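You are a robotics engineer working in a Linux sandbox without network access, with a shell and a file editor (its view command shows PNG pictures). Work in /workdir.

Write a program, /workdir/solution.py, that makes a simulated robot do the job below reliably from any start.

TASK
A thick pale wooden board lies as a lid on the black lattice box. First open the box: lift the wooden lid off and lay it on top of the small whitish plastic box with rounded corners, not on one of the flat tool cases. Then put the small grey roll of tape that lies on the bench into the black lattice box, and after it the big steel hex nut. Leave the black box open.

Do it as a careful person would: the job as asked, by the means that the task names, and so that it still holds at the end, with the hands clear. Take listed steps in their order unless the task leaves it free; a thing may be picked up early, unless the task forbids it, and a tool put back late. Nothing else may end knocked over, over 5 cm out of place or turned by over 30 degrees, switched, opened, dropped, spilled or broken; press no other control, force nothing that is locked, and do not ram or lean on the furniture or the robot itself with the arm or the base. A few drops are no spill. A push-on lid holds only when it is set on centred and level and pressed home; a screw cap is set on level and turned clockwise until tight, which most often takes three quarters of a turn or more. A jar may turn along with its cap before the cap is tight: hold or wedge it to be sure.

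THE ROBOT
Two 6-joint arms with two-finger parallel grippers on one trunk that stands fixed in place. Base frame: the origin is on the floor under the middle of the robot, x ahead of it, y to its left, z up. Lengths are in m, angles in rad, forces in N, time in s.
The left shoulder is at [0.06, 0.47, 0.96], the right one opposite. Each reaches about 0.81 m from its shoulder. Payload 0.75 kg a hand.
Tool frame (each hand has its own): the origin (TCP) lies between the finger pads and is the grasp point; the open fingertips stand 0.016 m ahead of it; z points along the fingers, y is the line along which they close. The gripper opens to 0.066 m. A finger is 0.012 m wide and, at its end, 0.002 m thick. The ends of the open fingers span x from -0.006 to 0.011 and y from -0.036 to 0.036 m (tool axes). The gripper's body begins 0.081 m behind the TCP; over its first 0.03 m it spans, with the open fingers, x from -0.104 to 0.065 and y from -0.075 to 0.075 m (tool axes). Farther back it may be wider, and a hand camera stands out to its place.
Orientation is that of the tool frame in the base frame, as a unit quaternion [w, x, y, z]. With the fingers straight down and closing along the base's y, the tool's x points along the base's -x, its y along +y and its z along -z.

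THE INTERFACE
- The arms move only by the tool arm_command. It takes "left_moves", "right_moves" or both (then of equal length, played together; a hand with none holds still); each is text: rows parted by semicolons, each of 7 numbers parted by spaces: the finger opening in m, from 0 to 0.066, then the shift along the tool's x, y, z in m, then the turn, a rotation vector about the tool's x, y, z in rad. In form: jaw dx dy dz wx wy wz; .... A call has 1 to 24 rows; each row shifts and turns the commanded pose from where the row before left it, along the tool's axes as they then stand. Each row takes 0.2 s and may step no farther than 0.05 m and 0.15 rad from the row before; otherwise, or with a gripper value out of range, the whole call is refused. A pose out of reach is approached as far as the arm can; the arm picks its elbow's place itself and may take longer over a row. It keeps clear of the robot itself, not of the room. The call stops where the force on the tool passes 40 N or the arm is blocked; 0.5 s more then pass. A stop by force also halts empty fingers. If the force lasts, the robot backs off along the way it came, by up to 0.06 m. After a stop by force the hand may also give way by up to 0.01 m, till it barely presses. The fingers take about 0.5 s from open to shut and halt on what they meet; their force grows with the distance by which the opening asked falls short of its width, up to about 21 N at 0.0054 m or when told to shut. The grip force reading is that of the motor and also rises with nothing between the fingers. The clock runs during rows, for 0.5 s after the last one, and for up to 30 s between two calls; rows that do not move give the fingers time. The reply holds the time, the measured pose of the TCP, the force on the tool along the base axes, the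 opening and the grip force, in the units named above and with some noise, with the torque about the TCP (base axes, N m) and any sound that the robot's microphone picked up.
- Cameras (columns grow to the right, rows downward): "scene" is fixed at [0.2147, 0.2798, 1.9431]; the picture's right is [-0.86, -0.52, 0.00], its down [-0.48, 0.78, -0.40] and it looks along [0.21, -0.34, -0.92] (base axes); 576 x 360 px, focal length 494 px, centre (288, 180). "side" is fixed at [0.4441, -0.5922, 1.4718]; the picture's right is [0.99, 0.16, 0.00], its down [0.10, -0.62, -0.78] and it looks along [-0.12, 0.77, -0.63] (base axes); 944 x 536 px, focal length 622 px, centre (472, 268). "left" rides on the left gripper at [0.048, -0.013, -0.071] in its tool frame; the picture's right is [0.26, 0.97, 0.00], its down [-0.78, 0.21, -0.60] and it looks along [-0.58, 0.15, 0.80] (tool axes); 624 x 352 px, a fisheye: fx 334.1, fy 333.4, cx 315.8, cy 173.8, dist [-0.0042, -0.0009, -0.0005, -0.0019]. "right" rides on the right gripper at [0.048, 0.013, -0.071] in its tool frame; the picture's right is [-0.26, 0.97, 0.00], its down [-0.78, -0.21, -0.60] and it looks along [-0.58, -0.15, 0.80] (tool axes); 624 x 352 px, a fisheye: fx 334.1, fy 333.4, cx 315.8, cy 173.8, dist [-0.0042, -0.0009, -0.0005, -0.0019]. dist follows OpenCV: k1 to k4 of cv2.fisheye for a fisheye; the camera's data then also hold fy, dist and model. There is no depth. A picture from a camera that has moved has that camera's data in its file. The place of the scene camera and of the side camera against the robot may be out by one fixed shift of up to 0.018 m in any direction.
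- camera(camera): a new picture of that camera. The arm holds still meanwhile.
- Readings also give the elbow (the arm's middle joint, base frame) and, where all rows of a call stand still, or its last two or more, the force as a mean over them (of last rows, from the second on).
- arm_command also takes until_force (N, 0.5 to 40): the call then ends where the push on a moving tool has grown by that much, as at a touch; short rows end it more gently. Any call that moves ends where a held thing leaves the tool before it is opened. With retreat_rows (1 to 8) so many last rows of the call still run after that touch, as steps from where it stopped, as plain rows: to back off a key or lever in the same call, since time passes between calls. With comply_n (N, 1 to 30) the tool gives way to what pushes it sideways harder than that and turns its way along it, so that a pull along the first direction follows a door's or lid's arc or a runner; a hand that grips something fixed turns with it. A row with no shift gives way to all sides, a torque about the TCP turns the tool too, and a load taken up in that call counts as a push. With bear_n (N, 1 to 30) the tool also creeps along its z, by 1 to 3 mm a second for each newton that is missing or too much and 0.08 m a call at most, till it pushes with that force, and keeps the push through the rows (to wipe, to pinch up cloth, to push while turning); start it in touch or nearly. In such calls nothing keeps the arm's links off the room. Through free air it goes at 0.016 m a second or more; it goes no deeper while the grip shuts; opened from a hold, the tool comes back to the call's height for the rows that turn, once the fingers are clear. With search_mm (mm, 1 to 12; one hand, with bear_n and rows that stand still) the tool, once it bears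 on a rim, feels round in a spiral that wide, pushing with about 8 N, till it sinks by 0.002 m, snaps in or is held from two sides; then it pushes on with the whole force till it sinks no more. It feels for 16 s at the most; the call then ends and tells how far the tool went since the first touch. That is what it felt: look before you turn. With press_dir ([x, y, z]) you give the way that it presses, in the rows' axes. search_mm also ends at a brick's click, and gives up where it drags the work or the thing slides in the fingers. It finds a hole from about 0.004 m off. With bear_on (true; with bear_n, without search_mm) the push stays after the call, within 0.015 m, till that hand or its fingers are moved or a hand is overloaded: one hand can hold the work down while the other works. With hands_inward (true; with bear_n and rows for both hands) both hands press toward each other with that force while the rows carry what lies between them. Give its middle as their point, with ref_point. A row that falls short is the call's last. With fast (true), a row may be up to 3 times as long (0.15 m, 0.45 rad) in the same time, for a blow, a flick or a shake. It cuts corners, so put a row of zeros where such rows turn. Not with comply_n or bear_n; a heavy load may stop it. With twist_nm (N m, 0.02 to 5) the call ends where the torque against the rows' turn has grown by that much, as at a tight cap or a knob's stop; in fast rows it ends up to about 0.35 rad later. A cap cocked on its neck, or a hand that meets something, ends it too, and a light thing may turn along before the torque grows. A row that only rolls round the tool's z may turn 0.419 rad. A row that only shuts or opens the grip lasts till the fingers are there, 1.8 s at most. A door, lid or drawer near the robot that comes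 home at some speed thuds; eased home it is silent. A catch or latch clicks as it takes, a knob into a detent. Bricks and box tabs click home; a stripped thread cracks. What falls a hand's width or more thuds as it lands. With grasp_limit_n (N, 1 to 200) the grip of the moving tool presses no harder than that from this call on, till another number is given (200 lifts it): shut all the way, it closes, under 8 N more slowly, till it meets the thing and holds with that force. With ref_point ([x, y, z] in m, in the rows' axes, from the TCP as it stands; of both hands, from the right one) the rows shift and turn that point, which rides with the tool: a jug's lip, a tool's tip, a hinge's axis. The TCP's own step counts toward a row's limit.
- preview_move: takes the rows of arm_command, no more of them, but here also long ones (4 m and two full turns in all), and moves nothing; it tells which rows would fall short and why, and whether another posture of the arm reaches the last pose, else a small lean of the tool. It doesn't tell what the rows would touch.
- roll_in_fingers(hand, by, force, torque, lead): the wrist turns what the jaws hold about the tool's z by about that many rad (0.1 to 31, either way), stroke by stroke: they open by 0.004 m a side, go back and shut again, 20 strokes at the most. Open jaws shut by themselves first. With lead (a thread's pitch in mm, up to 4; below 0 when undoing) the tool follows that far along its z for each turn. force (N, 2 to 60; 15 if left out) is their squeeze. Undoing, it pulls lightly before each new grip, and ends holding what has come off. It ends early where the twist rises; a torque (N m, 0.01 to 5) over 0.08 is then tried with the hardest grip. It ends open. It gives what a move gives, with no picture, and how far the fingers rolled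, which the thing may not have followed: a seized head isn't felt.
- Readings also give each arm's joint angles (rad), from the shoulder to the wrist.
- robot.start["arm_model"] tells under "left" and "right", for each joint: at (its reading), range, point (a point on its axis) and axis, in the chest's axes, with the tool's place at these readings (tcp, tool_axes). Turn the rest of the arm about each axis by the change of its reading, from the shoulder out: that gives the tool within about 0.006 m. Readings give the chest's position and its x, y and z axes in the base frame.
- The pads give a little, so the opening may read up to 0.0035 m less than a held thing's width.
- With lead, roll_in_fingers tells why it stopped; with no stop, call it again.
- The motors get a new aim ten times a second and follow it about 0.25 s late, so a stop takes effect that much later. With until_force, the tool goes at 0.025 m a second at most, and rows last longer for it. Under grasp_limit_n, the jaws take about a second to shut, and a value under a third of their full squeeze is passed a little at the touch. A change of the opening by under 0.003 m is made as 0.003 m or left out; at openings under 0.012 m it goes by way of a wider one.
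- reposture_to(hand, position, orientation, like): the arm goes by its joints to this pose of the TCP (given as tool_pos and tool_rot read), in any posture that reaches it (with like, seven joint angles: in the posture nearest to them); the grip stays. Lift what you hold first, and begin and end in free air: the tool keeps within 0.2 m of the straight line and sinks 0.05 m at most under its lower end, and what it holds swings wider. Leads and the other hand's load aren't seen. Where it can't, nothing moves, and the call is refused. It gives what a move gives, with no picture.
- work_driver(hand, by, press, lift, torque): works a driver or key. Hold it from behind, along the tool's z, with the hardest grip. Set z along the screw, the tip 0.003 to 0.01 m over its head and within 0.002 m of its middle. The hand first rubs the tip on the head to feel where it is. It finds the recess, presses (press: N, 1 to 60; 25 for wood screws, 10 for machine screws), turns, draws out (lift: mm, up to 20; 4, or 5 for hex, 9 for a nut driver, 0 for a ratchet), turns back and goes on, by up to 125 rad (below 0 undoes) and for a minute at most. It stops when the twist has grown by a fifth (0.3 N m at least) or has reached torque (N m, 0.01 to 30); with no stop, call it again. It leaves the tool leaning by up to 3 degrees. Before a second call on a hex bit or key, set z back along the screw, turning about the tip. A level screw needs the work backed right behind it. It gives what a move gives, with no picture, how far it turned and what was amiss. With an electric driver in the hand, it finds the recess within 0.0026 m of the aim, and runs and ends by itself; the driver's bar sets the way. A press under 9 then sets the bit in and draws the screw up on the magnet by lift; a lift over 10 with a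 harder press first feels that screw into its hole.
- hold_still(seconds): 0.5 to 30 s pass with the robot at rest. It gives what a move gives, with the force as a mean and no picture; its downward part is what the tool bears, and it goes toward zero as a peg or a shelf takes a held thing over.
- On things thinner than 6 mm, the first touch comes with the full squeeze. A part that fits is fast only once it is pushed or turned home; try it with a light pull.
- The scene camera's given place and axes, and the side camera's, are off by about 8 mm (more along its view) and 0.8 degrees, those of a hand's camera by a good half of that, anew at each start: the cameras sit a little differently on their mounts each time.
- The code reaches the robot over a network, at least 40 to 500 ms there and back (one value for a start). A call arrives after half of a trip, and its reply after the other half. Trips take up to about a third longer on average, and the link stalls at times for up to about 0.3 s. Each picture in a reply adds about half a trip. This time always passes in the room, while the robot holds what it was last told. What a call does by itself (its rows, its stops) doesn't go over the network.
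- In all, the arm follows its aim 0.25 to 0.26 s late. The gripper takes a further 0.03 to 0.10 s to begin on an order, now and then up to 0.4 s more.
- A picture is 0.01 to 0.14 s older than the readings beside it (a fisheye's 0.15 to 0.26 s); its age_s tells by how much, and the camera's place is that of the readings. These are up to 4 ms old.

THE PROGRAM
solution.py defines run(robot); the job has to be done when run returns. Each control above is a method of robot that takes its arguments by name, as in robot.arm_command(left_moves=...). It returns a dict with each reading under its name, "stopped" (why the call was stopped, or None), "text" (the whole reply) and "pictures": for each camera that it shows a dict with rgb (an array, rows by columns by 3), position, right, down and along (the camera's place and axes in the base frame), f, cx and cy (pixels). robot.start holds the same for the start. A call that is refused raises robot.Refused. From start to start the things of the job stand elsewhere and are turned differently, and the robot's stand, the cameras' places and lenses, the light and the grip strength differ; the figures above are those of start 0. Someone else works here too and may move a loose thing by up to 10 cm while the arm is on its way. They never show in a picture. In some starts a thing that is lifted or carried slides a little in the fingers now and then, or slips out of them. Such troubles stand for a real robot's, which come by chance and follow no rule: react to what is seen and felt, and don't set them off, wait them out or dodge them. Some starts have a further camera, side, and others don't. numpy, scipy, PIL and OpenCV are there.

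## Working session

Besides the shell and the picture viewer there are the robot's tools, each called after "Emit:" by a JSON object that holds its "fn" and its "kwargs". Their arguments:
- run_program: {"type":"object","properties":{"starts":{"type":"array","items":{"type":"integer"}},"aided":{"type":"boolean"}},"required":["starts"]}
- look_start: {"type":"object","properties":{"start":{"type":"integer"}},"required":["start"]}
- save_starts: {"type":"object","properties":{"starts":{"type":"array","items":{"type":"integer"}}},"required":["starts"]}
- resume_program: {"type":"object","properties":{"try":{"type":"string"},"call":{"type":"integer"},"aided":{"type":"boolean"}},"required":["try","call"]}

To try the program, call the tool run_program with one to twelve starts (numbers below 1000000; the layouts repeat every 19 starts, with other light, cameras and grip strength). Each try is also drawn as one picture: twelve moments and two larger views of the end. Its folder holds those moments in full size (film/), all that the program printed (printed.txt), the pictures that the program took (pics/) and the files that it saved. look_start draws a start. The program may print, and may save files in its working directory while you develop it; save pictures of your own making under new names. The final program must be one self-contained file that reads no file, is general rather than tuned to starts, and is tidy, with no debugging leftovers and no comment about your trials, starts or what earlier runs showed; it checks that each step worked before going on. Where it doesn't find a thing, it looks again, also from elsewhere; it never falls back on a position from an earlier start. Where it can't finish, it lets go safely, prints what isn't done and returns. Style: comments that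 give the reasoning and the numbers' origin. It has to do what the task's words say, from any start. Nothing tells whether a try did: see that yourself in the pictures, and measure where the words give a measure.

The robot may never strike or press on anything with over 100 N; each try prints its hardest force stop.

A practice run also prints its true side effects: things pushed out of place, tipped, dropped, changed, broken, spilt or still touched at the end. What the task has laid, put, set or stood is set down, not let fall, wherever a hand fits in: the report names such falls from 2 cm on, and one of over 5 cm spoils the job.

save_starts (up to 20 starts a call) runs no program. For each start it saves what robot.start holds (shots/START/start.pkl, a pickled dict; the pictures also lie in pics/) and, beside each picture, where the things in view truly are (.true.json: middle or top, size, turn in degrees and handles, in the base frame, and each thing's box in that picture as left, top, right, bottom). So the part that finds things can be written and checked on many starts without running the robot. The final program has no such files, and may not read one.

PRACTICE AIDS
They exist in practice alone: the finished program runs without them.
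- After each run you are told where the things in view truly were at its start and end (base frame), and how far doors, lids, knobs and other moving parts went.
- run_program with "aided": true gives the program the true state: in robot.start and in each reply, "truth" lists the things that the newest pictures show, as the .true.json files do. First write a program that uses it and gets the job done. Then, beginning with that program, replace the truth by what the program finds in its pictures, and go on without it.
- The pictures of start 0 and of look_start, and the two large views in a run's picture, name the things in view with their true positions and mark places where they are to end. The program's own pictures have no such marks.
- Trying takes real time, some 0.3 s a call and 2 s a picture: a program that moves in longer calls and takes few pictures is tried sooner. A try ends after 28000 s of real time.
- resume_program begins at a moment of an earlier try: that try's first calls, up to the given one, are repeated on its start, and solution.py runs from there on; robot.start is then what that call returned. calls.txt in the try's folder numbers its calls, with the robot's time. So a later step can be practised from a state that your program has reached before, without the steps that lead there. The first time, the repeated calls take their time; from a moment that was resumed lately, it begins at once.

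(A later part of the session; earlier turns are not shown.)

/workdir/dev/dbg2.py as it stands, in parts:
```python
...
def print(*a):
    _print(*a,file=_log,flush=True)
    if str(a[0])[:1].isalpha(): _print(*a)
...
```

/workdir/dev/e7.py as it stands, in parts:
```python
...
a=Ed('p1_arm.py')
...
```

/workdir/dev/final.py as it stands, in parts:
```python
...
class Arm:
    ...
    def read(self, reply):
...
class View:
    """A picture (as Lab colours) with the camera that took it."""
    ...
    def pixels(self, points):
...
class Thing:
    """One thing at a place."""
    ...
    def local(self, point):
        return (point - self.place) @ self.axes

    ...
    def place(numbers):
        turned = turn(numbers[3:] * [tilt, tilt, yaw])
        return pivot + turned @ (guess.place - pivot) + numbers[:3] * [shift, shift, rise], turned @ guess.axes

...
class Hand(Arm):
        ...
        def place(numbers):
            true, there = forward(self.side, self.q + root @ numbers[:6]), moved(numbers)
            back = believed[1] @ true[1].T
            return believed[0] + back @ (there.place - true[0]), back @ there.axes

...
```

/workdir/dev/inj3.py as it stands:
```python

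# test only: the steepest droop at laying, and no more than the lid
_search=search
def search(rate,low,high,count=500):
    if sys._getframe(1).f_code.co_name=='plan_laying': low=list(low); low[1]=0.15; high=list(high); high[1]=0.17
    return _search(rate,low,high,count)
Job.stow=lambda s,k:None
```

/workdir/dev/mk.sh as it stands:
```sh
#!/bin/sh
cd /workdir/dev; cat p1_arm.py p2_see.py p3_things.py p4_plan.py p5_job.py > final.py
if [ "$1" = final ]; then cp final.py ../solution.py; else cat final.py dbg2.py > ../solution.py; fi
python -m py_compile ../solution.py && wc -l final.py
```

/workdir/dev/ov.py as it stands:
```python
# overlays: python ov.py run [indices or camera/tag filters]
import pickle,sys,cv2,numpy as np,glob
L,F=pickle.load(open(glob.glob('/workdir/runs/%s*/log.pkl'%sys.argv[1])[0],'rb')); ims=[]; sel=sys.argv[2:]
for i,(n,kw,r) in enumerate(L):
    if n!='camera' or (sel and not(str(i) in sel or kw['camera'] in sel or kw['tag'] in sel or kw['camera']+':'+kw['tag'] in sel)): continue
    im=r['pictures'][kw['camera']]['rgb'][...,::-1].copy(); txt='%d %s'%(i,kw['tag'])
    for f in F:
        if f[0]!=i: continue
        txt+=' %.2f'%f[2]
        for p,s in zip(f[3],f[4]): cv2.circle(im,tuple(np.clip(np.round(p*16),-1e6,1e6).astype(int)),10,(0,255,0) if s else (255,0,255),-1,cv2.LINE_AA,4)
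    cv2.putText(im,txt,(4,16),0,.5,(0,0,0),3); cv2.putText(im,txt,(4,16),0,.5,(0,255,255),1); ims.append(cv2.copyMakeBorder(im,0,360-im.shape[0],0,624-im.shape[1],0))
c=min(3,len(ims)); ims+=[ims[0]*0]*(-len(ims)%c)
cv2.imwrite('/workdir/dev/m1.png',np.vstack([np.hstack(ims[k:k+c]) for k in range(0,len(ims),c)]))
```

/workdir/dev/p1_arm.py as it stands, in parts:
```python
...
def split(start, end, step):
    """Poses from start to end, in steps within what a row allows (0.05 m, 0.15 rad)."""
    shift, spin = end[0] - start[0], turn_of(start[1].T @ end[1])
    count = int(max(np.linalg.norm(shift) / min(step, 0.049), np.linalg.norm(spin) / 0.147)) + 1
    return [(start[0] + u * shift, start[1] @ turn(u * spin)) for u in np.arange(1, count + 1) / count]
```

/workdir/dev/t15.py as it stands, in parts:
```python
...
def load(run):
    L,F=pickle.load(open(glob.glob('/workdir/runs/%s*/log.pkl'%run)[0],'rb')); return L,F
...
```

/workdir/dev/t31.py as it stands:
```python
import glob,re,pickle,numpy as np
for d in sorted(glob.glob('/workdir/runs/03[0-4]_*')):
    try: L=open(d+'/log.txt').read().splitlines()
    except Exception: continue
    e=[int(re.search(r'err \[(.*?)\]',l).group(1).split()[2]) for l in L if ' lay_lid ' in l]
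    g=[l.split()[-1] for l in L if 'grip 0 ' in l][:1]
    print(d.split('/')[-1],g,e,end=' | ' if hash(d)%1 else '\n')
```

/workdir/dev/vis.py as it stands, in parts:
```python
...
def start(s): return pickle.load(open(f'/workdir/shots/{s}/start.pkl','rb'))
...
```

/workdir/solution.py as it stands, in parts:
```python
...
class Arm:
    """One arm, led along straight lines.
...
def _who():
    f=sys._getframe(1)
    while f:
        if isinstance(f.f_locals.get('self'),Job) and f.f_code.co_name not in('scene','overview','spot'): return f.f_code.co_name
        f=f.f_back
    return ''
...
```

```bash
cd /workdir/runs; awk '/grip 0 /{f=1} f' 036_start115/log.txt | grep -v "EXTRA" | cut -c1-175 | head -50; cd ../dev; sed -i "s/03\[0-4\]/036/" t31.py; python t31.py
```

```text
  81.5 grip 0 [360 152 921] opening 0.0406 force 33.2
  85.1 carry_lid l [ 358  153 1000] err [ -2   1 -15] rot 2.1 F [  1   0 -20] jaw 0.0398 q2 1.89
  86.5 carry_lid l [ 359  151 1014] err [ 0  0 -1] rot 0.2 F [  0   1 -20] jaw 0.0398 q2 1.89
  [36] scene watch_lid board [ 416  173 1012]/88/2
      fit [4 3 0] board [ 417  175 1012] yaw 87 tilt 2 score 0.86 share 0.89 true err [1 2 0] yaw -1
      locate(next 0.45) white box [ 407 -153  856] yaw 4 tilt 0 score 0.63 share 1.00 true err [-1  9  1] yaw -0
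  93.6 carry_lid l [ 284   37 1002] err [-6  0 -8] rot 2.5 F [ -1  -1 -26] jaw 0.0398 q2 2.31
  94.7 carry_lid l [ 289   36 1009] err [-1 -1 -1] rot 0.8 F [  0  -1 -21] jaw 0.0398 q2 2.30
  [39] scene watch_lid board [ 311  -23 1007]/-1/3
      fit [-3 -3  0] board [ 313  -17 1006] yaw -1 tilt 3 score 0.85 share 0.91 true err [ 2  6 -1] yaw -0
      locate(next 0.45) white box [ 407 -153  856] yaw 3 tilt 0 score 0.63 share 1.00 true err [-1  9  1] yaw -1
  97.9 carry_lid l [ 313    8 1046] err [1 2 0] rot 0.3 F [ -4   7 -17] jaw 0.0398 q2 2.13
 100.3 carry_lid l [ 321    0 1000] err [2 1 6] rot 0.9 F [-3  6  0] jaw 0.0398 q2 2.13
 102.8 carry_lid l [ 341  -29 1035] err [ 2  1 -1] rot 0.2 F [ -7  11 -13] jaw 0.0398 q2 1.96
 104.8 carry_lid l [343 -36 995] err [1 0 0] rot 0.2 F [-2  4  0] jaw 0.0398 q2 1.96
  [44] scene watch_lid board [365 -95 993]/0/2
      fit [-3  1 -1] board [365 -87 991] yaw -0 tilt 3 score 0.77 share 0.90 true err [ 0  8 -2] yaw -0
      locate(next 0.45) white box [ 407 -153  855] yaw 5 tilt 0 score 0.53 share 0.52 true err [-1  9  0] yaw 1
 108.1 carry_lid l [ 364  -68 1041] err [ 0  0 -2] rot 0.4 F [ -7  12 -13] jaw 0.0398 q2 1.75
 110.4 carry_lid l [369 -74 978] err [ 0  0 -1] rot 0.3 F [-6  7 -1] jaw 0.0398 q2 1.75
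  [47] scene watch_lid board [ 390 -133  976]/-1/2
      fit [-1  0 -1] board [ 390 -125  975] yaw -1 tilt 3 score 0.82 share 0.90 true err [ 0  8 -1] yaw 0
      locate(next 0.44) white box [ 407 -154  855] yaw 5 tilt 0 score 0.46 share 0.19 true err [-1  8  0] yaw 1
 112.8 carry_lid l [378 -86 998] err [ 1 -1  3] rot 0.5 F [-10  14  -9] jaw 0.0398 q2 1.68
 114.8 carry_lid l [380 -88 955] err [ 1  0 -3] rot 0.3 F [-5 10  0] jaw 0.0398 q2 1.67
  [50] scene watch_lid board [ 401 -148  953]/0/3
      fit [-1  0 -1] board [ 400 -139  952] yaw -0 tilt 3 score 0.83 share 0.90 true err [-1  9 -1] yaw -0
      locate(next 0.42) white box [ 306 -204  859] yaw -180 tilt 0 score 0.45 share 0.73 true err [-102  -42    4] yaw -4
 118.2 lay_lid   l [378 -88 935] err [-1 -2 15] rot 2.4 F [-8 12  1] jaw 0.0398 q2 1.67
 119.8 lay_lid   l [378 -88 927] err [-1 -2  7] rot 1.1 F [-4  7  8] jaw 0.0406 q2 1.67
 121.2 lay_lid   l [378 -88 927] err [-1 -2  7] rot 1.2 F [ 3 -5 -6] jaw 0.0406 q2 1.67
 122.8 grip 0.05 [377 -88 925] opening 0.0508 force 0.8
 124.4 grip 0.066 [377 -88 926] opening 0.0658 force 0.1
 125.6 lay_lid   l [376 -86 921] err [-3 -1 -2] rot 0.6 F [  8 -13  -7] jaw 0.0658 q2 1.68
 126.7 lay_lid   l [375 -81 920] err [-2 -2 -4] rot 0.5 F [  9 -17  -9] jaw 0.0658 q2 1.70
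 127.8 lay_lid   l [373 -73 925] err [-1  0 -4] rot 0.5 F [  9 -16  -9] jaw 0.0658 q2 1.74
 129.2 lay_lid   l [367 -59 928] err [-2 -1 -4] rot 0.6 F [ 10 -16  -9] jaw 0.0658 q2 1.81
 131.3 lay_lid   l [352 -18 937] err [-1 -1 -1] rot 0.6 F [  7 -14  -8] jaw 0.0658 q2 1.99
 134.1 open_box  l [ 353  -16 1098] err [ 0  0 -2] rot 0.3 F [  0   1 -10] jaw 0.0658 q2 1.84
 137.9 reposture err [-2  1  9] q [ 0.46 -0.48  1.72  0.02  1.89 -0.  ] None
 139.1 open_box  l [ 235  560 1145] err [-5  0  5] rot 1.6 F [10  3 10] jaw 0.0658 q2 1.76
  [64] scene open_box board [ 405 -139  920]/11/0 white box [ 429 -188  855]/166/0
      locate(next 0.59) board [ 404 -131  919] yaw 11 tilt 0 score 0.77 share 1.00 true err [-1  8 -1] yaw -0
      fit [ 0  0 -1] board [ 404 -131  919] yaw 11 tilt 0 score 0.80 share 1.00 true err [-1  8 -1] yaw -0
      fit [-8  6 -1] board [ 405 -121  829] yaw 11 tilt 0 score 0.47 share 1.00 true err [  0  18 -91] yaw -0
  [65] scene finish
      locate(next 0.59) board [ 404 -131  919] yaw 11 tilt 0 score 0.77 share 1.00 true err [-1  8 -1] yaw -0
      fit [ 0  0 -1] board [ 404 -131  919] yaw 11 tilt 0 score 0.81 share 1.00 true err [-1  8 -1] yaw -0
      fit [-9  5  0] board [ 405 -122  830] yaw 11 tilt 0 score 0.46 share 1.00 true err [  0  17 -90] yaw -0
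Done: the lid lies on the white box, the tape and the nut in the black box.
036_start115 ['33.2'] [15, 7, 7, -2, -4, -4, -4, -1]
036_start117 ['32.6'] [17, 8, 6, -2, -14, -13, -11, -9]
036_start120 ['32.8'] [16, 4, 5, -4, -11, -10, -9, -5]
036_start200 ['32.7'] [16, 10, 9, -2, -5, -5, -4, -2]
036_start201 ['32.8'] [16, 8, 7, -2, -5, -9, -9, -8]
036_start205 ['33.2'] [19, 5, 5, -12, -18, -16, -14, -11]
```

```bash
cd /workdir/dev; python ov.py 036_start115 watch_lid
```

```text
(no output)
```

View /workdir/dev/m1.png

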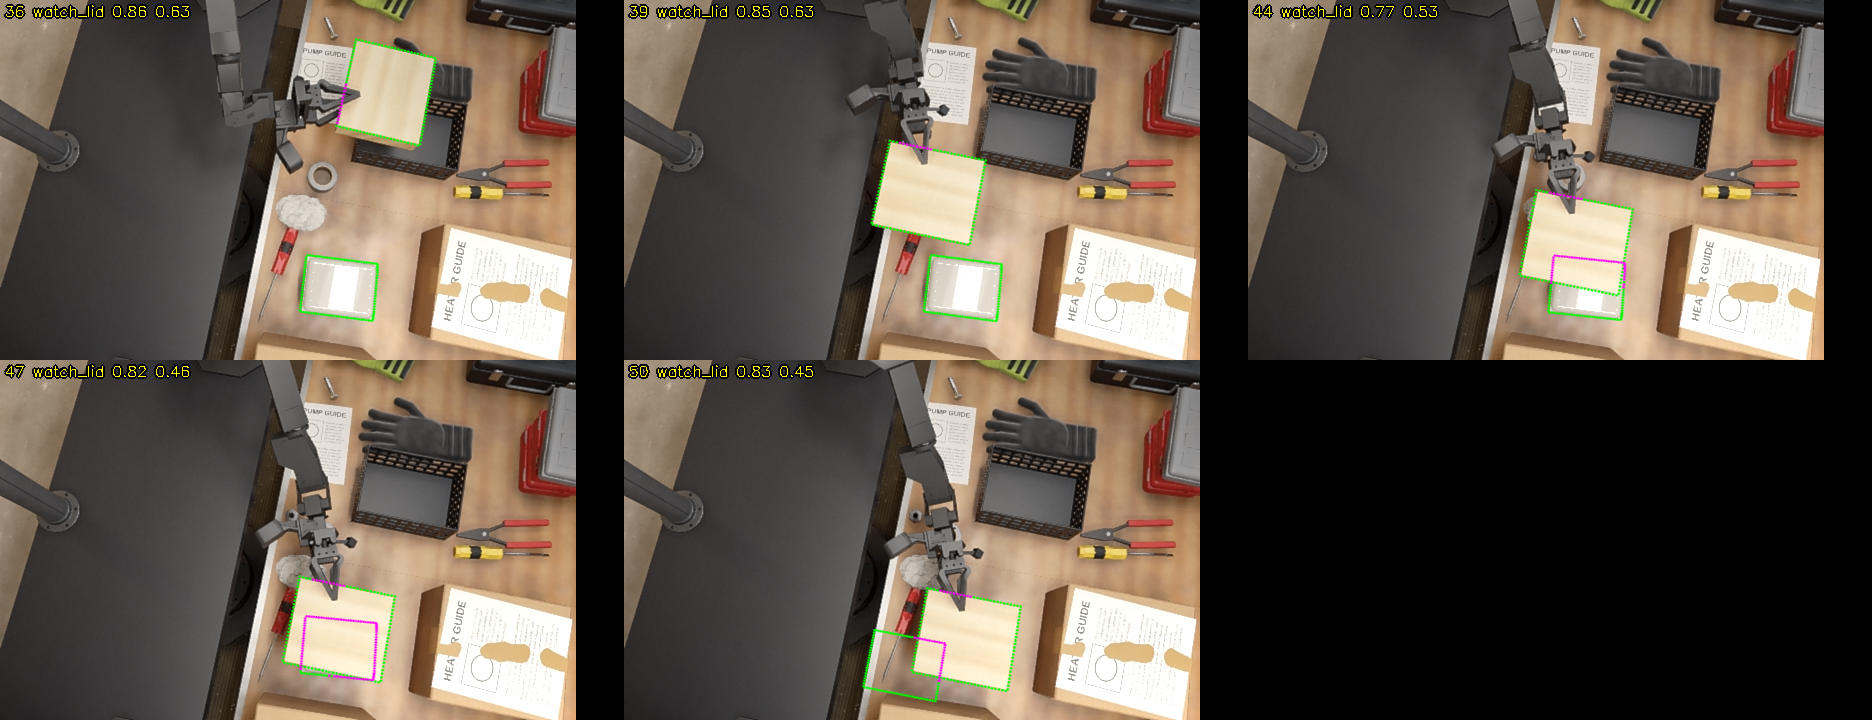

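```bash
cd /workdir/dev; cat > inj4.py <<'E'

_f4,_g4=Arm.follow,Arm.grip
def _peek(a):
    if _who()=='lay_lid': a.robot.camera(camera='left')
def follow(a,*p,**k):
    r=_f4(a,*p,**k); _peek(a); return r
def grip(a,*p,**k):
    r=_g4(a,*p,**k); _peek(a); return r
Arm.follow,Arm.grip=follow,grip
E
./mk.sh; cat inj3.py inj4.py >> ../solution.py; python -m py_compile ../solution.py
```

```text
1433 final.py
```

Emit:
{"fn": "run_program", "kwargs": {"starts": [115], "aided": true}}

```text
start 115: the program ran to its end; ended at 145 s after 75 calls; force stops 0; side effects: none; picture: runs/037_start115/film.png
truly, at the start (base frame, m): shelf board middle [0.496, 0.167, 0.92], turned 89.0 degrees; screw assortment box middle [0.408, -0.162, 0.855], turned -176.0 degrees; tape roll middle [0.34, 0.05, 0.827], turned 0.0 degrees; plastic basket middle [0.496, 0.167, 0.855], turned -1.0 degrees; hex nut middle [0.269, 0.086, 0.816], turned 119.0 degrees; pump guide sheet middle [0.301, 0.264, 0.81], its own corners [[0.246, 0.17, 0.81], [0.366, 0.177, 0.81], [0.355, 0.357, 0.81], [0.235, 0.35, 0.811]], 100% lying open; screwdriver middle [0.284, -0.161, 0.821], turned 80.0 degrees; bundled rag middle [0.309, -0.03, 0.827], turned 0.0 degrees; hex bolt middle [0.298, 0.392, 0.817], turned 30.0 degrees; work glove middle [0.499, 0.328, 0.824], turned 92.0 degrees; cardboard box middle [0.385, -0.4, 0.91], turned 2.0 degrees; heater guide sheet middle [0.67, -0.12, 0.97], its own corners [[0.769, -0.212, 0.97], [0.781, -0.043, 0.97], [0.571, -0.028, 0.97], [0.559, -0.197, 0.97]], 100% lying open; work glove middle [0.377, 0.533, 0.852], turned 100.0 degrees; work glove middle [0.358, 0.528, 0.824], turned 70.0 degrees; screwdriver middle [0.71, 0.088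, 0.821], turned -81.0 degrees
truly, at the end (base frame, m): shelf board middle [0.401, -0.145, 0.92], turned 1.0 degrees; screw assortment box middle [0.411, -0.164, 0.855], turned -178.0 degrees; tape roll middle [0.34, 0.05, 0.827], turned 0.0 degrees; plastic basket middle [0.495, 0.167, 0.855], turned -1.0 degrees; hex nut middle [0.269, 0.086, 0.816], turned 119.0 degrees; cardboard box middle [0.385, -0.4, 0.91], turned 2.0 degrees; work glove middle [0.377, 0.533, 0.852], turned 100.0 degrees; shopping bag middle [0.46, -0.655, 0.974]; work glove middle [0.358, 0.528, 0.824], turned 70.0 degrees; hex bolt middle [0.298, 0.392, 0.817], turned 30.0 degrees; bundled rain hat middle [0.452, 0.762, 0.856], turned 20.0 degrees; box middle [0.34, -0.835, 0.852], turned 6.0 degrees; pump guide sheet middle [0.301, 0.264, 0.81], its own corners [[0.246, 0.17, 0.81], [0.366, 0.177, 0.81], [0.355, 0.357, 0.81], [0.235, 0.35, 0.811]], 100% lying open
Done: the lid lies on the white box, the tape and the nut in the black box.
```

```bash
cd /workdir/runs; grep -B5 -m1 lay_lid 037_start115/log.txt | cut -c1-170; grep -A1 "lay_lid  \|grip 0.0" 037_start115/log.txt | cut -c1-150 | head -24; cd ../dev; python ov.py 037_start115 lay_lid; python -c "
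import cv2; im=cv2.imread('m1.png'); cv2.imwrite('m1.png',cv2.resize(im[:1080],None,fx=.8,fy=.8,interpolation=cv2.INTER_AREA))"
```

```text
 113.1 carry_lid l [384 -85 999] err [1 0 1] rot 0.4 F [ -8  13 -10] jaw 0.0398 q2 1.66
 115.1 carry_lid l [384 -89 958] err [ 0 -1 -1] rot 0.3 F [-4  6 -2] jaw 0.0398 q2 1.66
  [50] scene watch_lid board [ 401 -148  955]/-1/3
      fit [-1  0 -1] board [ 401 -139  955] yaw -1 tilt 3 score 0.83 share 0.90 true err [0 9 0] yaw 0
      locate(next 0.42) white box [ 307 -204  858] yaw 180 tilt 0 score 0.45 share 0.73 true err [-101  -42    3] yaw -4
 118.6 lay_lid   l [382 -89 934] err [ 0 -2 14] rot 2.2 F [-9 13  1] jaw 0.0399 q2 1.65
 118.6 lay_lid   l [382 -89 934] err [ 0 -2 14] rot 2.2 F [-9 13  1] jaw 0.0399 q2 1.65
  [52] left lay_lid board [ 401 -147  927]/1/6 white box [ 411 -164  855]/-178/0
 120.4 lay_lid   l [383 -88 928] err [ 1 -2  8] rot 1.4 F [-6  6  5] jaw 0.0406 q2 1.65
  [54] left lay_lid board [ 401 -146  924]/1/3
 122.3 lay_lid   l [383 -88 927] err [ 1 -2  7] rot 1.0 F [ 1 -2 -5] jaw 0.0406 q2 1.65
  [56] left lay_lid
 124.2 grip 0.05 [383 -88 926] opening 0.0513 force 2.2
  [58] left lay_lid board [ 401 -145  920]/1/0
 126.2 grip 0.066 [383 -88 926] opening 0.066 force 0.1
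  [60] left lay_lid
 127.7 lay_lid   l [382 -86 922] err [ 0 -1  0] rot 0.4 F [  8 -14  -7] jaw 0.066 q2 1.66
  [62] left lay_lid
 129.3 lay_lid   l [380 -82 922] err [ 0 -2 -1] rot 0.2 F [  9 -16  -8] jaw 0.066 q2 1.68
  [64] left lay_lid
 130.8 lay_lid   l [378 -75 925] err [ 0 -1 -1] rot 0.4 F [ 10 -16  -8] jaw 0.066 q2 1.72
  [66] left lay_lid
 132.8 lay_lid   l [372 -60 928] err [-1 -1 -1] rot 0.5 F [  9 -16  -8] jaw 0.066 q2 1.79
  [68] left lay_lid
 135.3 lay_lid   l [359 -18 937] err [ 1 -1  2] rot 0.6 F [  9 -14  -8] jaw 0.066 q2 1.97
  [70] left lay_lid
```

View /workdir/dev/m1.png

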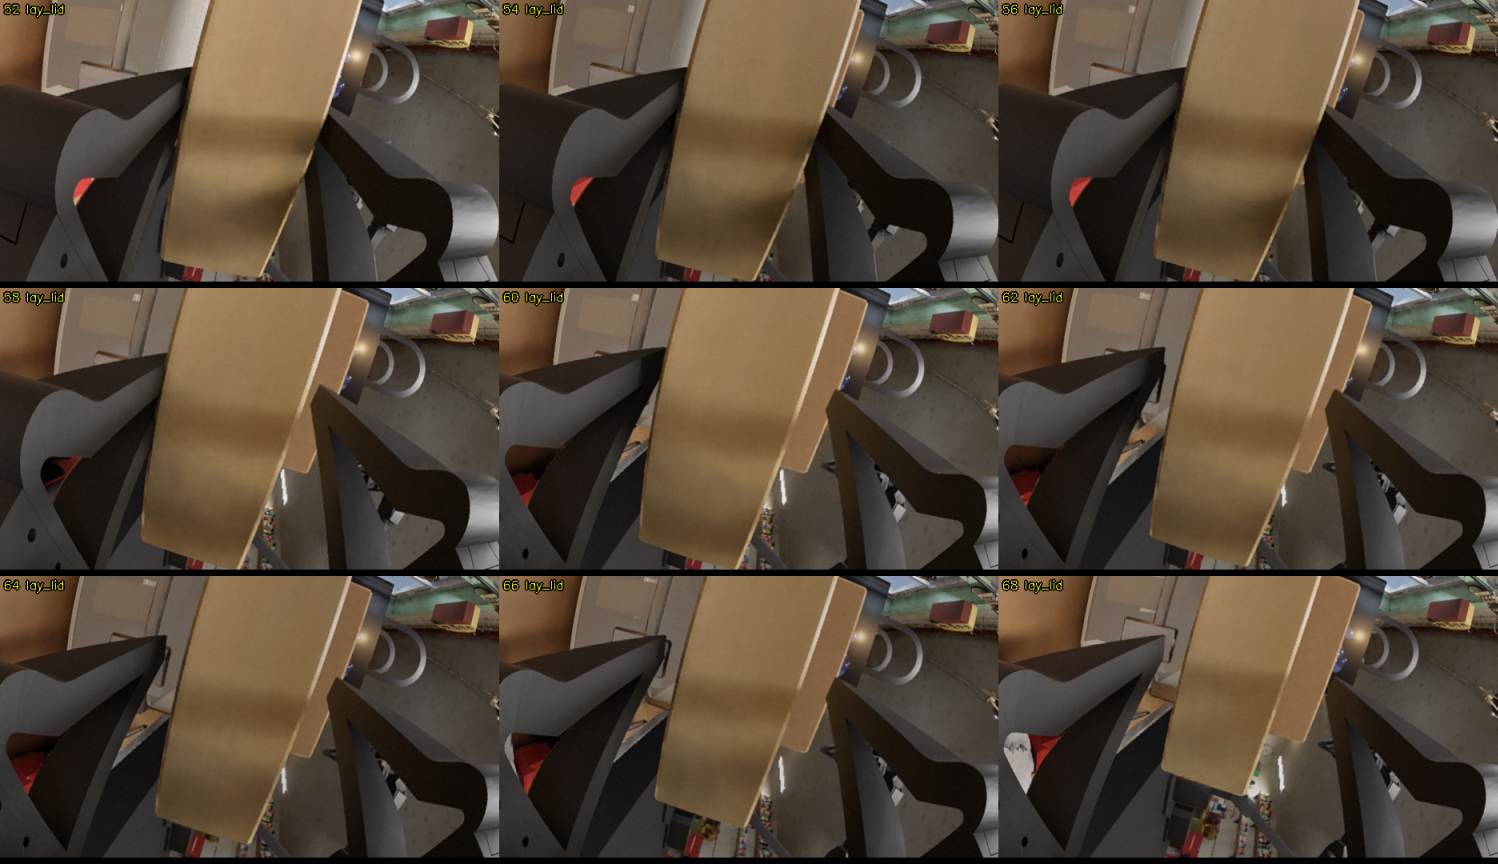

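```bash
cd /workdir/dev; cat > t32.py <<'E'
import glob,pickle,numpy as np,sys
from scipy.spatial.transform import Rotation as R
rows=[]
for d in sorted(sum((glob.glob('/workdir/runs/%s_start*'%p) for p in sys.argv[1:]),[])):
    try: L=pickle.load(open(d+'/log.pkl','rb'))[0]
    except Exception: continue
    T={}; first=None; lay=None; grip=0
    for n,kw,r in L:
        for t in r.get('truth') or []: T[t['name']]=t
        if first is None: first=dict(T)
        if kw.get('tag')=='lay_lid' and n=='arm_command' and lay is None: lay=r; grip=r['left_grip_force']
    if not lay or not first: continue
    a,b,c=first['screw assortment box'],T['screw assortment box'],T['shelf board']
    A=R.from_quat(np.roll(lay['left_tool_rot'],-1)).as_matrix(); w=R.from_euler('z',b['yaw'],degrees=True).as_matrix()
    s=int(d.split('start')[1])
    rows.append((s%19,'%s L%-2d droop %.2f grip %2.0f box %2.0f/%3.0f lid %s'%(d.split('/')[-1].replace('start',''),s%19,-A[2,2],grip,1000*np.linalg.norm(np.subtract(a['centre'],b['centre'])),(b['yaw']-a['yaw']+180)%360-180,np.round(1000*np.subtract(c['centre'],b['centre'])@w).astype(int)[:2])))
rows=[r[1] for r in sorted(rows)]
for i in range(0,len(rows),2): print(' | '.join('%-58s'%x for x in rows[i:i+2]))
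E
python t32.py 030 031 034 036 037
```

```text
030_1 L1  droop 0.08 grip 20 box  0/  0 lid [ 12 -17]      | 036_115 L1  droop 0.12 grip 30 box 33/-18 lid [ 35 -42]   
037_115 L1  droop 0.12 grip 31 box  4/ -2 lid [  9 -19]    | 036_117 L3  droop 0.10 grip 33 box  0/  0 lid [ -2 -24]   
031_100 L5  droop 0.12 grip 30 box  0/  0 lid [ 0 21]      | 030_6 L6  droop 0.10 grip 23 box  1/  0 lid [ -3 -23]     
031_101 L6  droop 0.09 grip 33 box  1/  0 lid [ -4 -21]    | 036_120 L6  droop 0.12 grip 30 box  1/  0 lid [ -9 -21]   
030_7 L7  droop 0.03 grip 31 box  0/  0 lid [  2 -17]      | 031_102 L7  droop 0.03 grip 30 box  1/  0 lid [  0 -22]   
031_103 L8  droop 0.12 grip 30 box  0/  0 lid [-18   7]    | 030_9 L9  droop 0.09 grip 30 box  1/  0 lid [-4 27]       
031_104 L9  droop 0.10 grip 30 box  1/  0 lid [-7 22]      | 031_105 L10 droop 0.06 grip 20 box  1/  0 lid [-10  26]   
036_200 L10 droop 0.09 grip 33 box  0/  0 lid [-3 20]      | 030_11 L11 droop 0.06 grip 29 box  1/ -1 lid [  0 -16]    
031_106 L11 droop 0.05 grip 19 box  1/ -1 lid [  3 -15]    | 034_125 L11 droop 0.06 grip 32 box  1/ -1 lid [  1 -14]   
036_201 L11 droop 0.09 grip 33 box  1/ -1 lid [  2 -13]    | 030_12 L12 droop 0.13 grip 31 box  0/  0 lid [  1 -20]    
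031_107 L12 droop 0.13 grip 30 box  1/  0 lid [  1 -18]    | 030_13 L13 droop 0.11 grip 28 box  1/  0 lid [  0 -16]    
031_108 L13 droop 0.10 grip 26 box  0/  0 lid [ -5 -19]    | 030_14 L14 droop 0.13 grip 29 box  0/  0 lid [-2 24]      
031_109 L14 droop 0.14 grip 25 box  0/  0 lid [ 0 22]      | 031_110 L15 droop 0.09 grip 18 box  0/  0 lid [39  0]     
034_205 L15 droop 0.11 grip 30 box  0/  0 lid [37 -3]      | 036_205 L15 droop 0.13 grip 30 box  0/  0 lid [36 -1]     
031_111 L16 droop 0.07 grip 30 box  1/  0 lid [-38 -18]    | 034_130 L16 droop 0.08 grip 30 box  0/  0 lid [-34 -20]   
030_17 L17 droop 0.10 grip 30 box  1/  0 lid [-31   2]     | 030_18 L18 droop 0.03 grip 23 box  0/  0 lid [-1 22]      
034_208 L18 droop 0.04 grip 22 box  0/  0 lid [ 2 21]     
```

```bash
cd /workdir/dev; cat > t33.py <<'E'
import pickle,glob,json,numpy as np,cv2
exec(open('final.py').read())
# white box laid flat at the height of its rim, from the side and scene cameras of saved starts
tiles=[]
for s in range(0,59):
    try: S=pickle.load(open('/workdir/shots/%d/start.pkl'%s,'rb'))
    except Exception: continue
    if 'side' not in S['pictures']: continue
    f=glob.glob('/workdir/shots/%d/pics/*side.true.json'%s)[0]; T=json.load(open(f)); T=T if isinstance(T,list) else T['things']
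    T=[t for t in T if t['name']=='screw assortment box']
    if not T: continue
    v=View(S['pictures']['side']); t=Thing(white,T[0]['centre'],np.radians(T[0]['yaw'])); d=np.linalg.norm(v.eye-t.place)
    c=v.pixels(t.place[None])[0].astype(int); r=int(.095*v.picture['f']/d)
    im=v.picture['rgb'][max(c[1]-r,0):c[1]+r,max(c[0]-r,0):c[0]+r,::-1]
    if min(im.shape[:2])<2*r: continue
    im=cv2.resize(im,(380,380),interpolation=cv2.INTER_CUBIC); e=t.local(v.eye)
    cv2.putText(im,'%d eye %.2f %.2f %.2f'%(s,*e),(4,16),0,.5,(0,0,255),2); tiles.append((d,im))
tiles=[im for d,im in sorted(tiles,key=lambda x:x[0])[:10]]
cv2.imwrite('m1.png',np.vstack([np.hstack(tiles[:5]),np.hstack(tiles[5:10])]))
L=pickle.load(open('/workdir/runs/037_start115/log.pkl','rb'))[0]
cv2.imwrite('m2.png',cv2.resize(np.hstack([L[i][2]['pictures']['left']['rgb'][:220,:320,::-1] for i in (68,70)]),None,fx=2.5,fy=2.5,interpolation=cv2.INTER_CUBIC))
E
python t33.py
```

```text
(no output)
```

View /workdir/dev/m1.png

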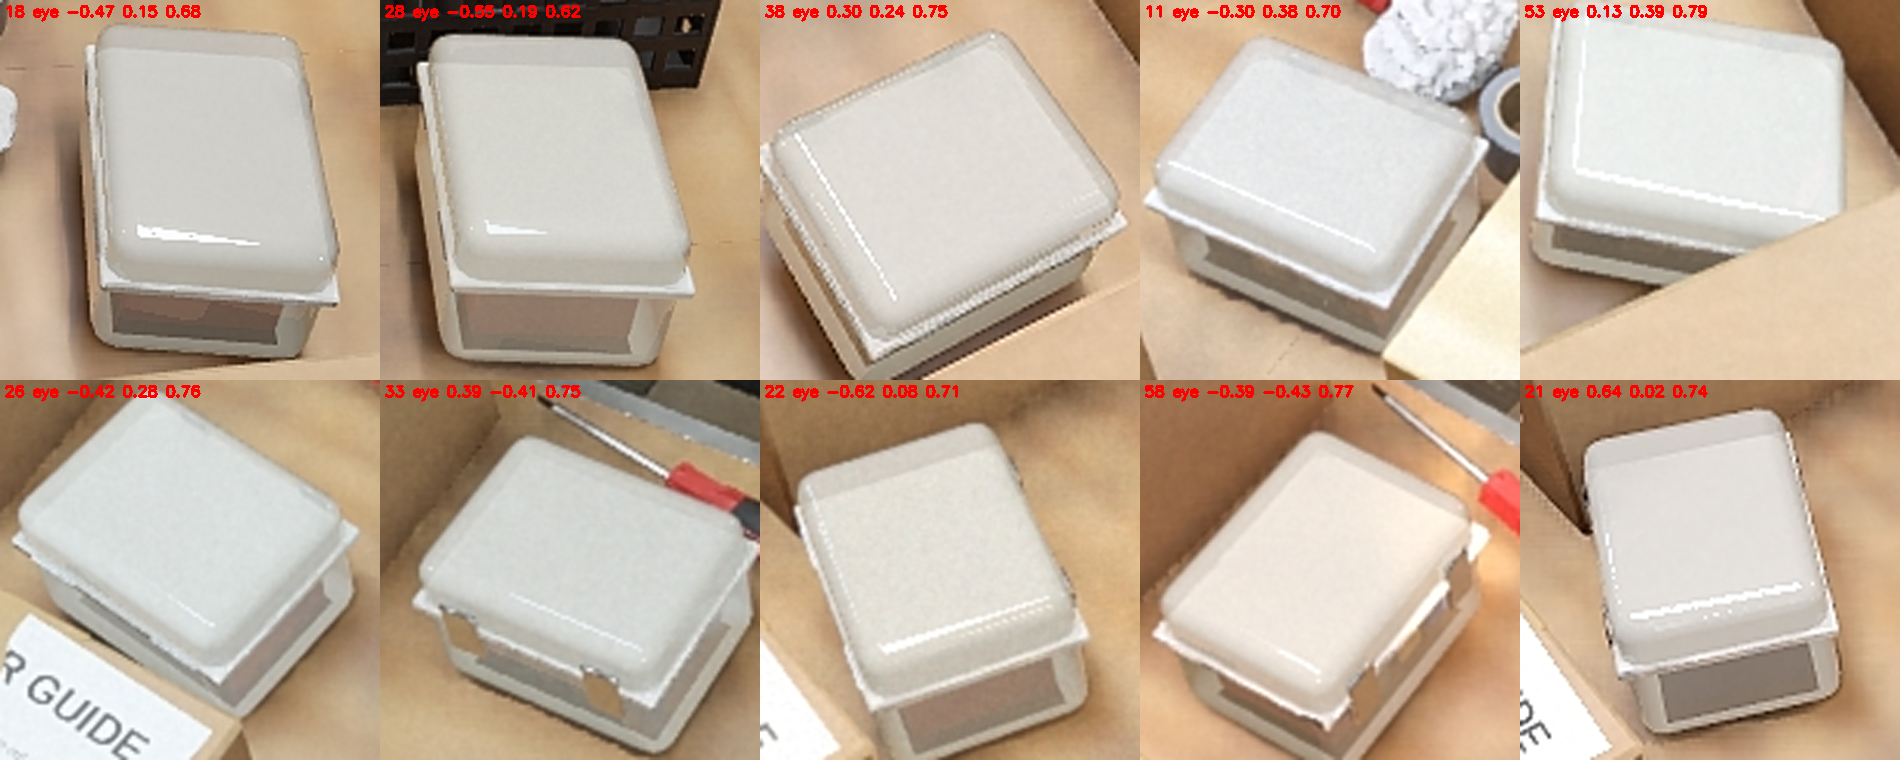

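View /workdir/dev/m2.png

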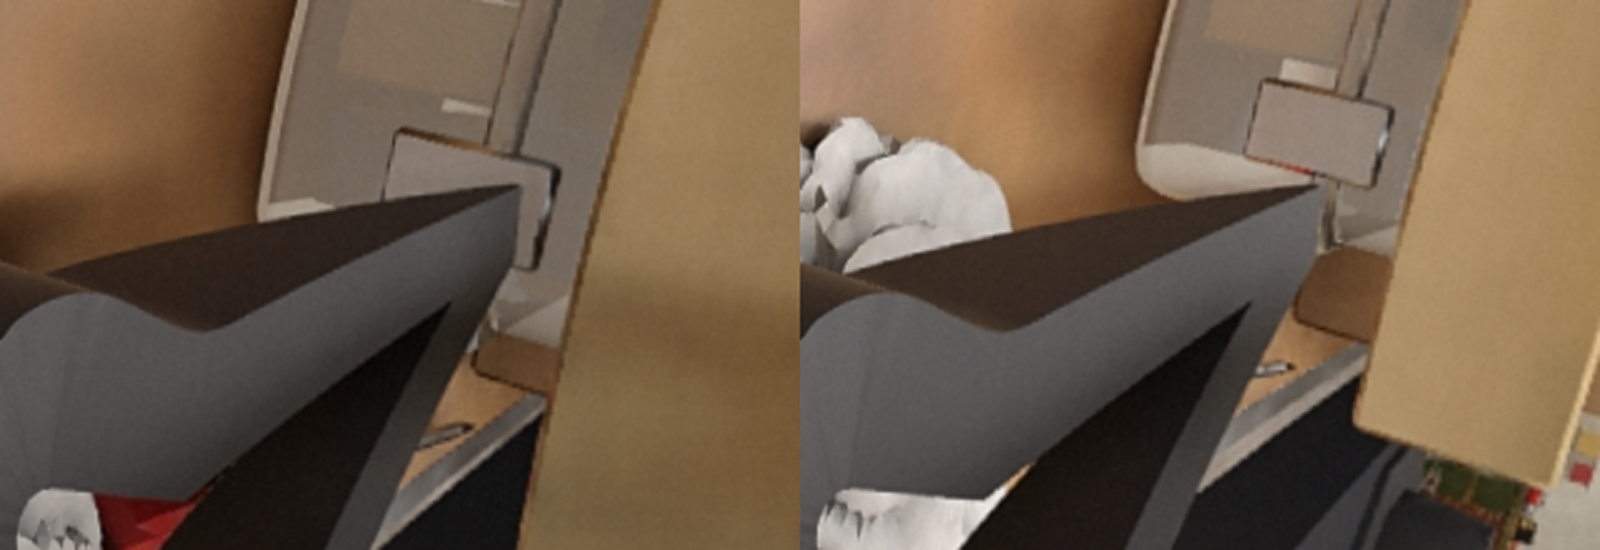

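```bash
cd /workdir/dev; cp final.py final_before_tidy.py; python - <<'E'
import ast,collections
src=open('final.py').read(); t=ast.parse(src)
uses=collections.Counter([n.id for n in ast.walk(t) if isinstance(n,ast.Name) and isinstance(n.ctx,ast.Load)]+[n.attr for n in ast.walk(t) if isinstance(n,ast.Attribute) and isinstance(n.ctx,ast.Load)])
for n in ast.walk(t):
    if isinstance(n,(ast.FunctionDef,ast.ClassDef)) and not uses[n.name] and n.name not in('__init__','run'): print('unused def',n.name)
    if isinstance(n,ast.FunctionDef):
        loads={m.id for m in ast.walk(n) if isinstance(m,ast.Name) and isinstance(m.ctx,ast.Load)}
        for a in n.args.args:
            if a.arg not in loads and a.arg!='self': print('unused arg',n.name,a.arg)
        for m in ast.walk(n):
            if isinstance(m,ast.Name) and isinstance(m.ctx,ast.Store) and m.id not in loads and m.id!='_': print('unused var',n.name,m.id)
        if not ast.get_docstring(n) and n.end_lineno-n.lineno>2 and n.col_offset<=4: print('no doc',n.name,end='; ')
    if isinstance(n,ast.Attribute) and isinstance(n.ctx,ast.Store) and not uses[n.attr]: print('unused attr',n.attr)
for n in t.body:
    if isinstance(n,ast.Assign):
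        for m in ast.walk(n):
            if isinstance(m,ast.Name) and isinstance(m.ctx,ast.Store) and not uses[m.id]: print('unused const',m.id)
print()
for i,l in enumerate(src.splitlines(),1):
    if len(l)>120: print(i,len(l),l.strip()[:70])
E
```

```text
no doc finger_edges; no doc finger; no doc run; no doc __init__; no doc read; no doc follow; no doc __init__; no doc pixels; no doc __init__; no doc edges; no doc __init__; no doc touching; no doc rate; no doc rate; no doc rate; no doc rate; no doc rate; no doc __init__; no doc park; no doc __init__; no doc scene; no doc overview; no doc finish; no doc give_up; 
73 123 return q, bool(full < STRETCH and abs(q[4]) > 0.2 and np.all(np.minimu
436 122 return np.maximum(np.maximum((outside - inside) @ [-1, 1, 0], (inside 
508 127 white = Kind("white box", block(0.065, 0.05, 0.045), rectangle(0.067, 
539 121 for (i, j), angle in zip(np.round((points @ turn([0, 0, yaw]).T)[:, :2
622 122 rough = [Thing(kind, [x, y, height], yaw, score) for x, y, yaw, score 
728 123 + 0.8 * (0.022 - dip) + short(room(place + GRIPPER @ axes.T, solids(li
768 124 outside = (np.abs((place + tips @ axes.T - lid.place - np.arange(0, 0.
814 123 + short(body[:, 2].min(), clutter + 0.008) + 0.03 * droop + 0.4 * shor
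953 121 lambda numbers: (self.place + numbers[:3] @ steps, turn(0.014 * number
1269 125 for offset, turned, unsure in ((0.06 * UP - step, facing, 0.007), (-st
```

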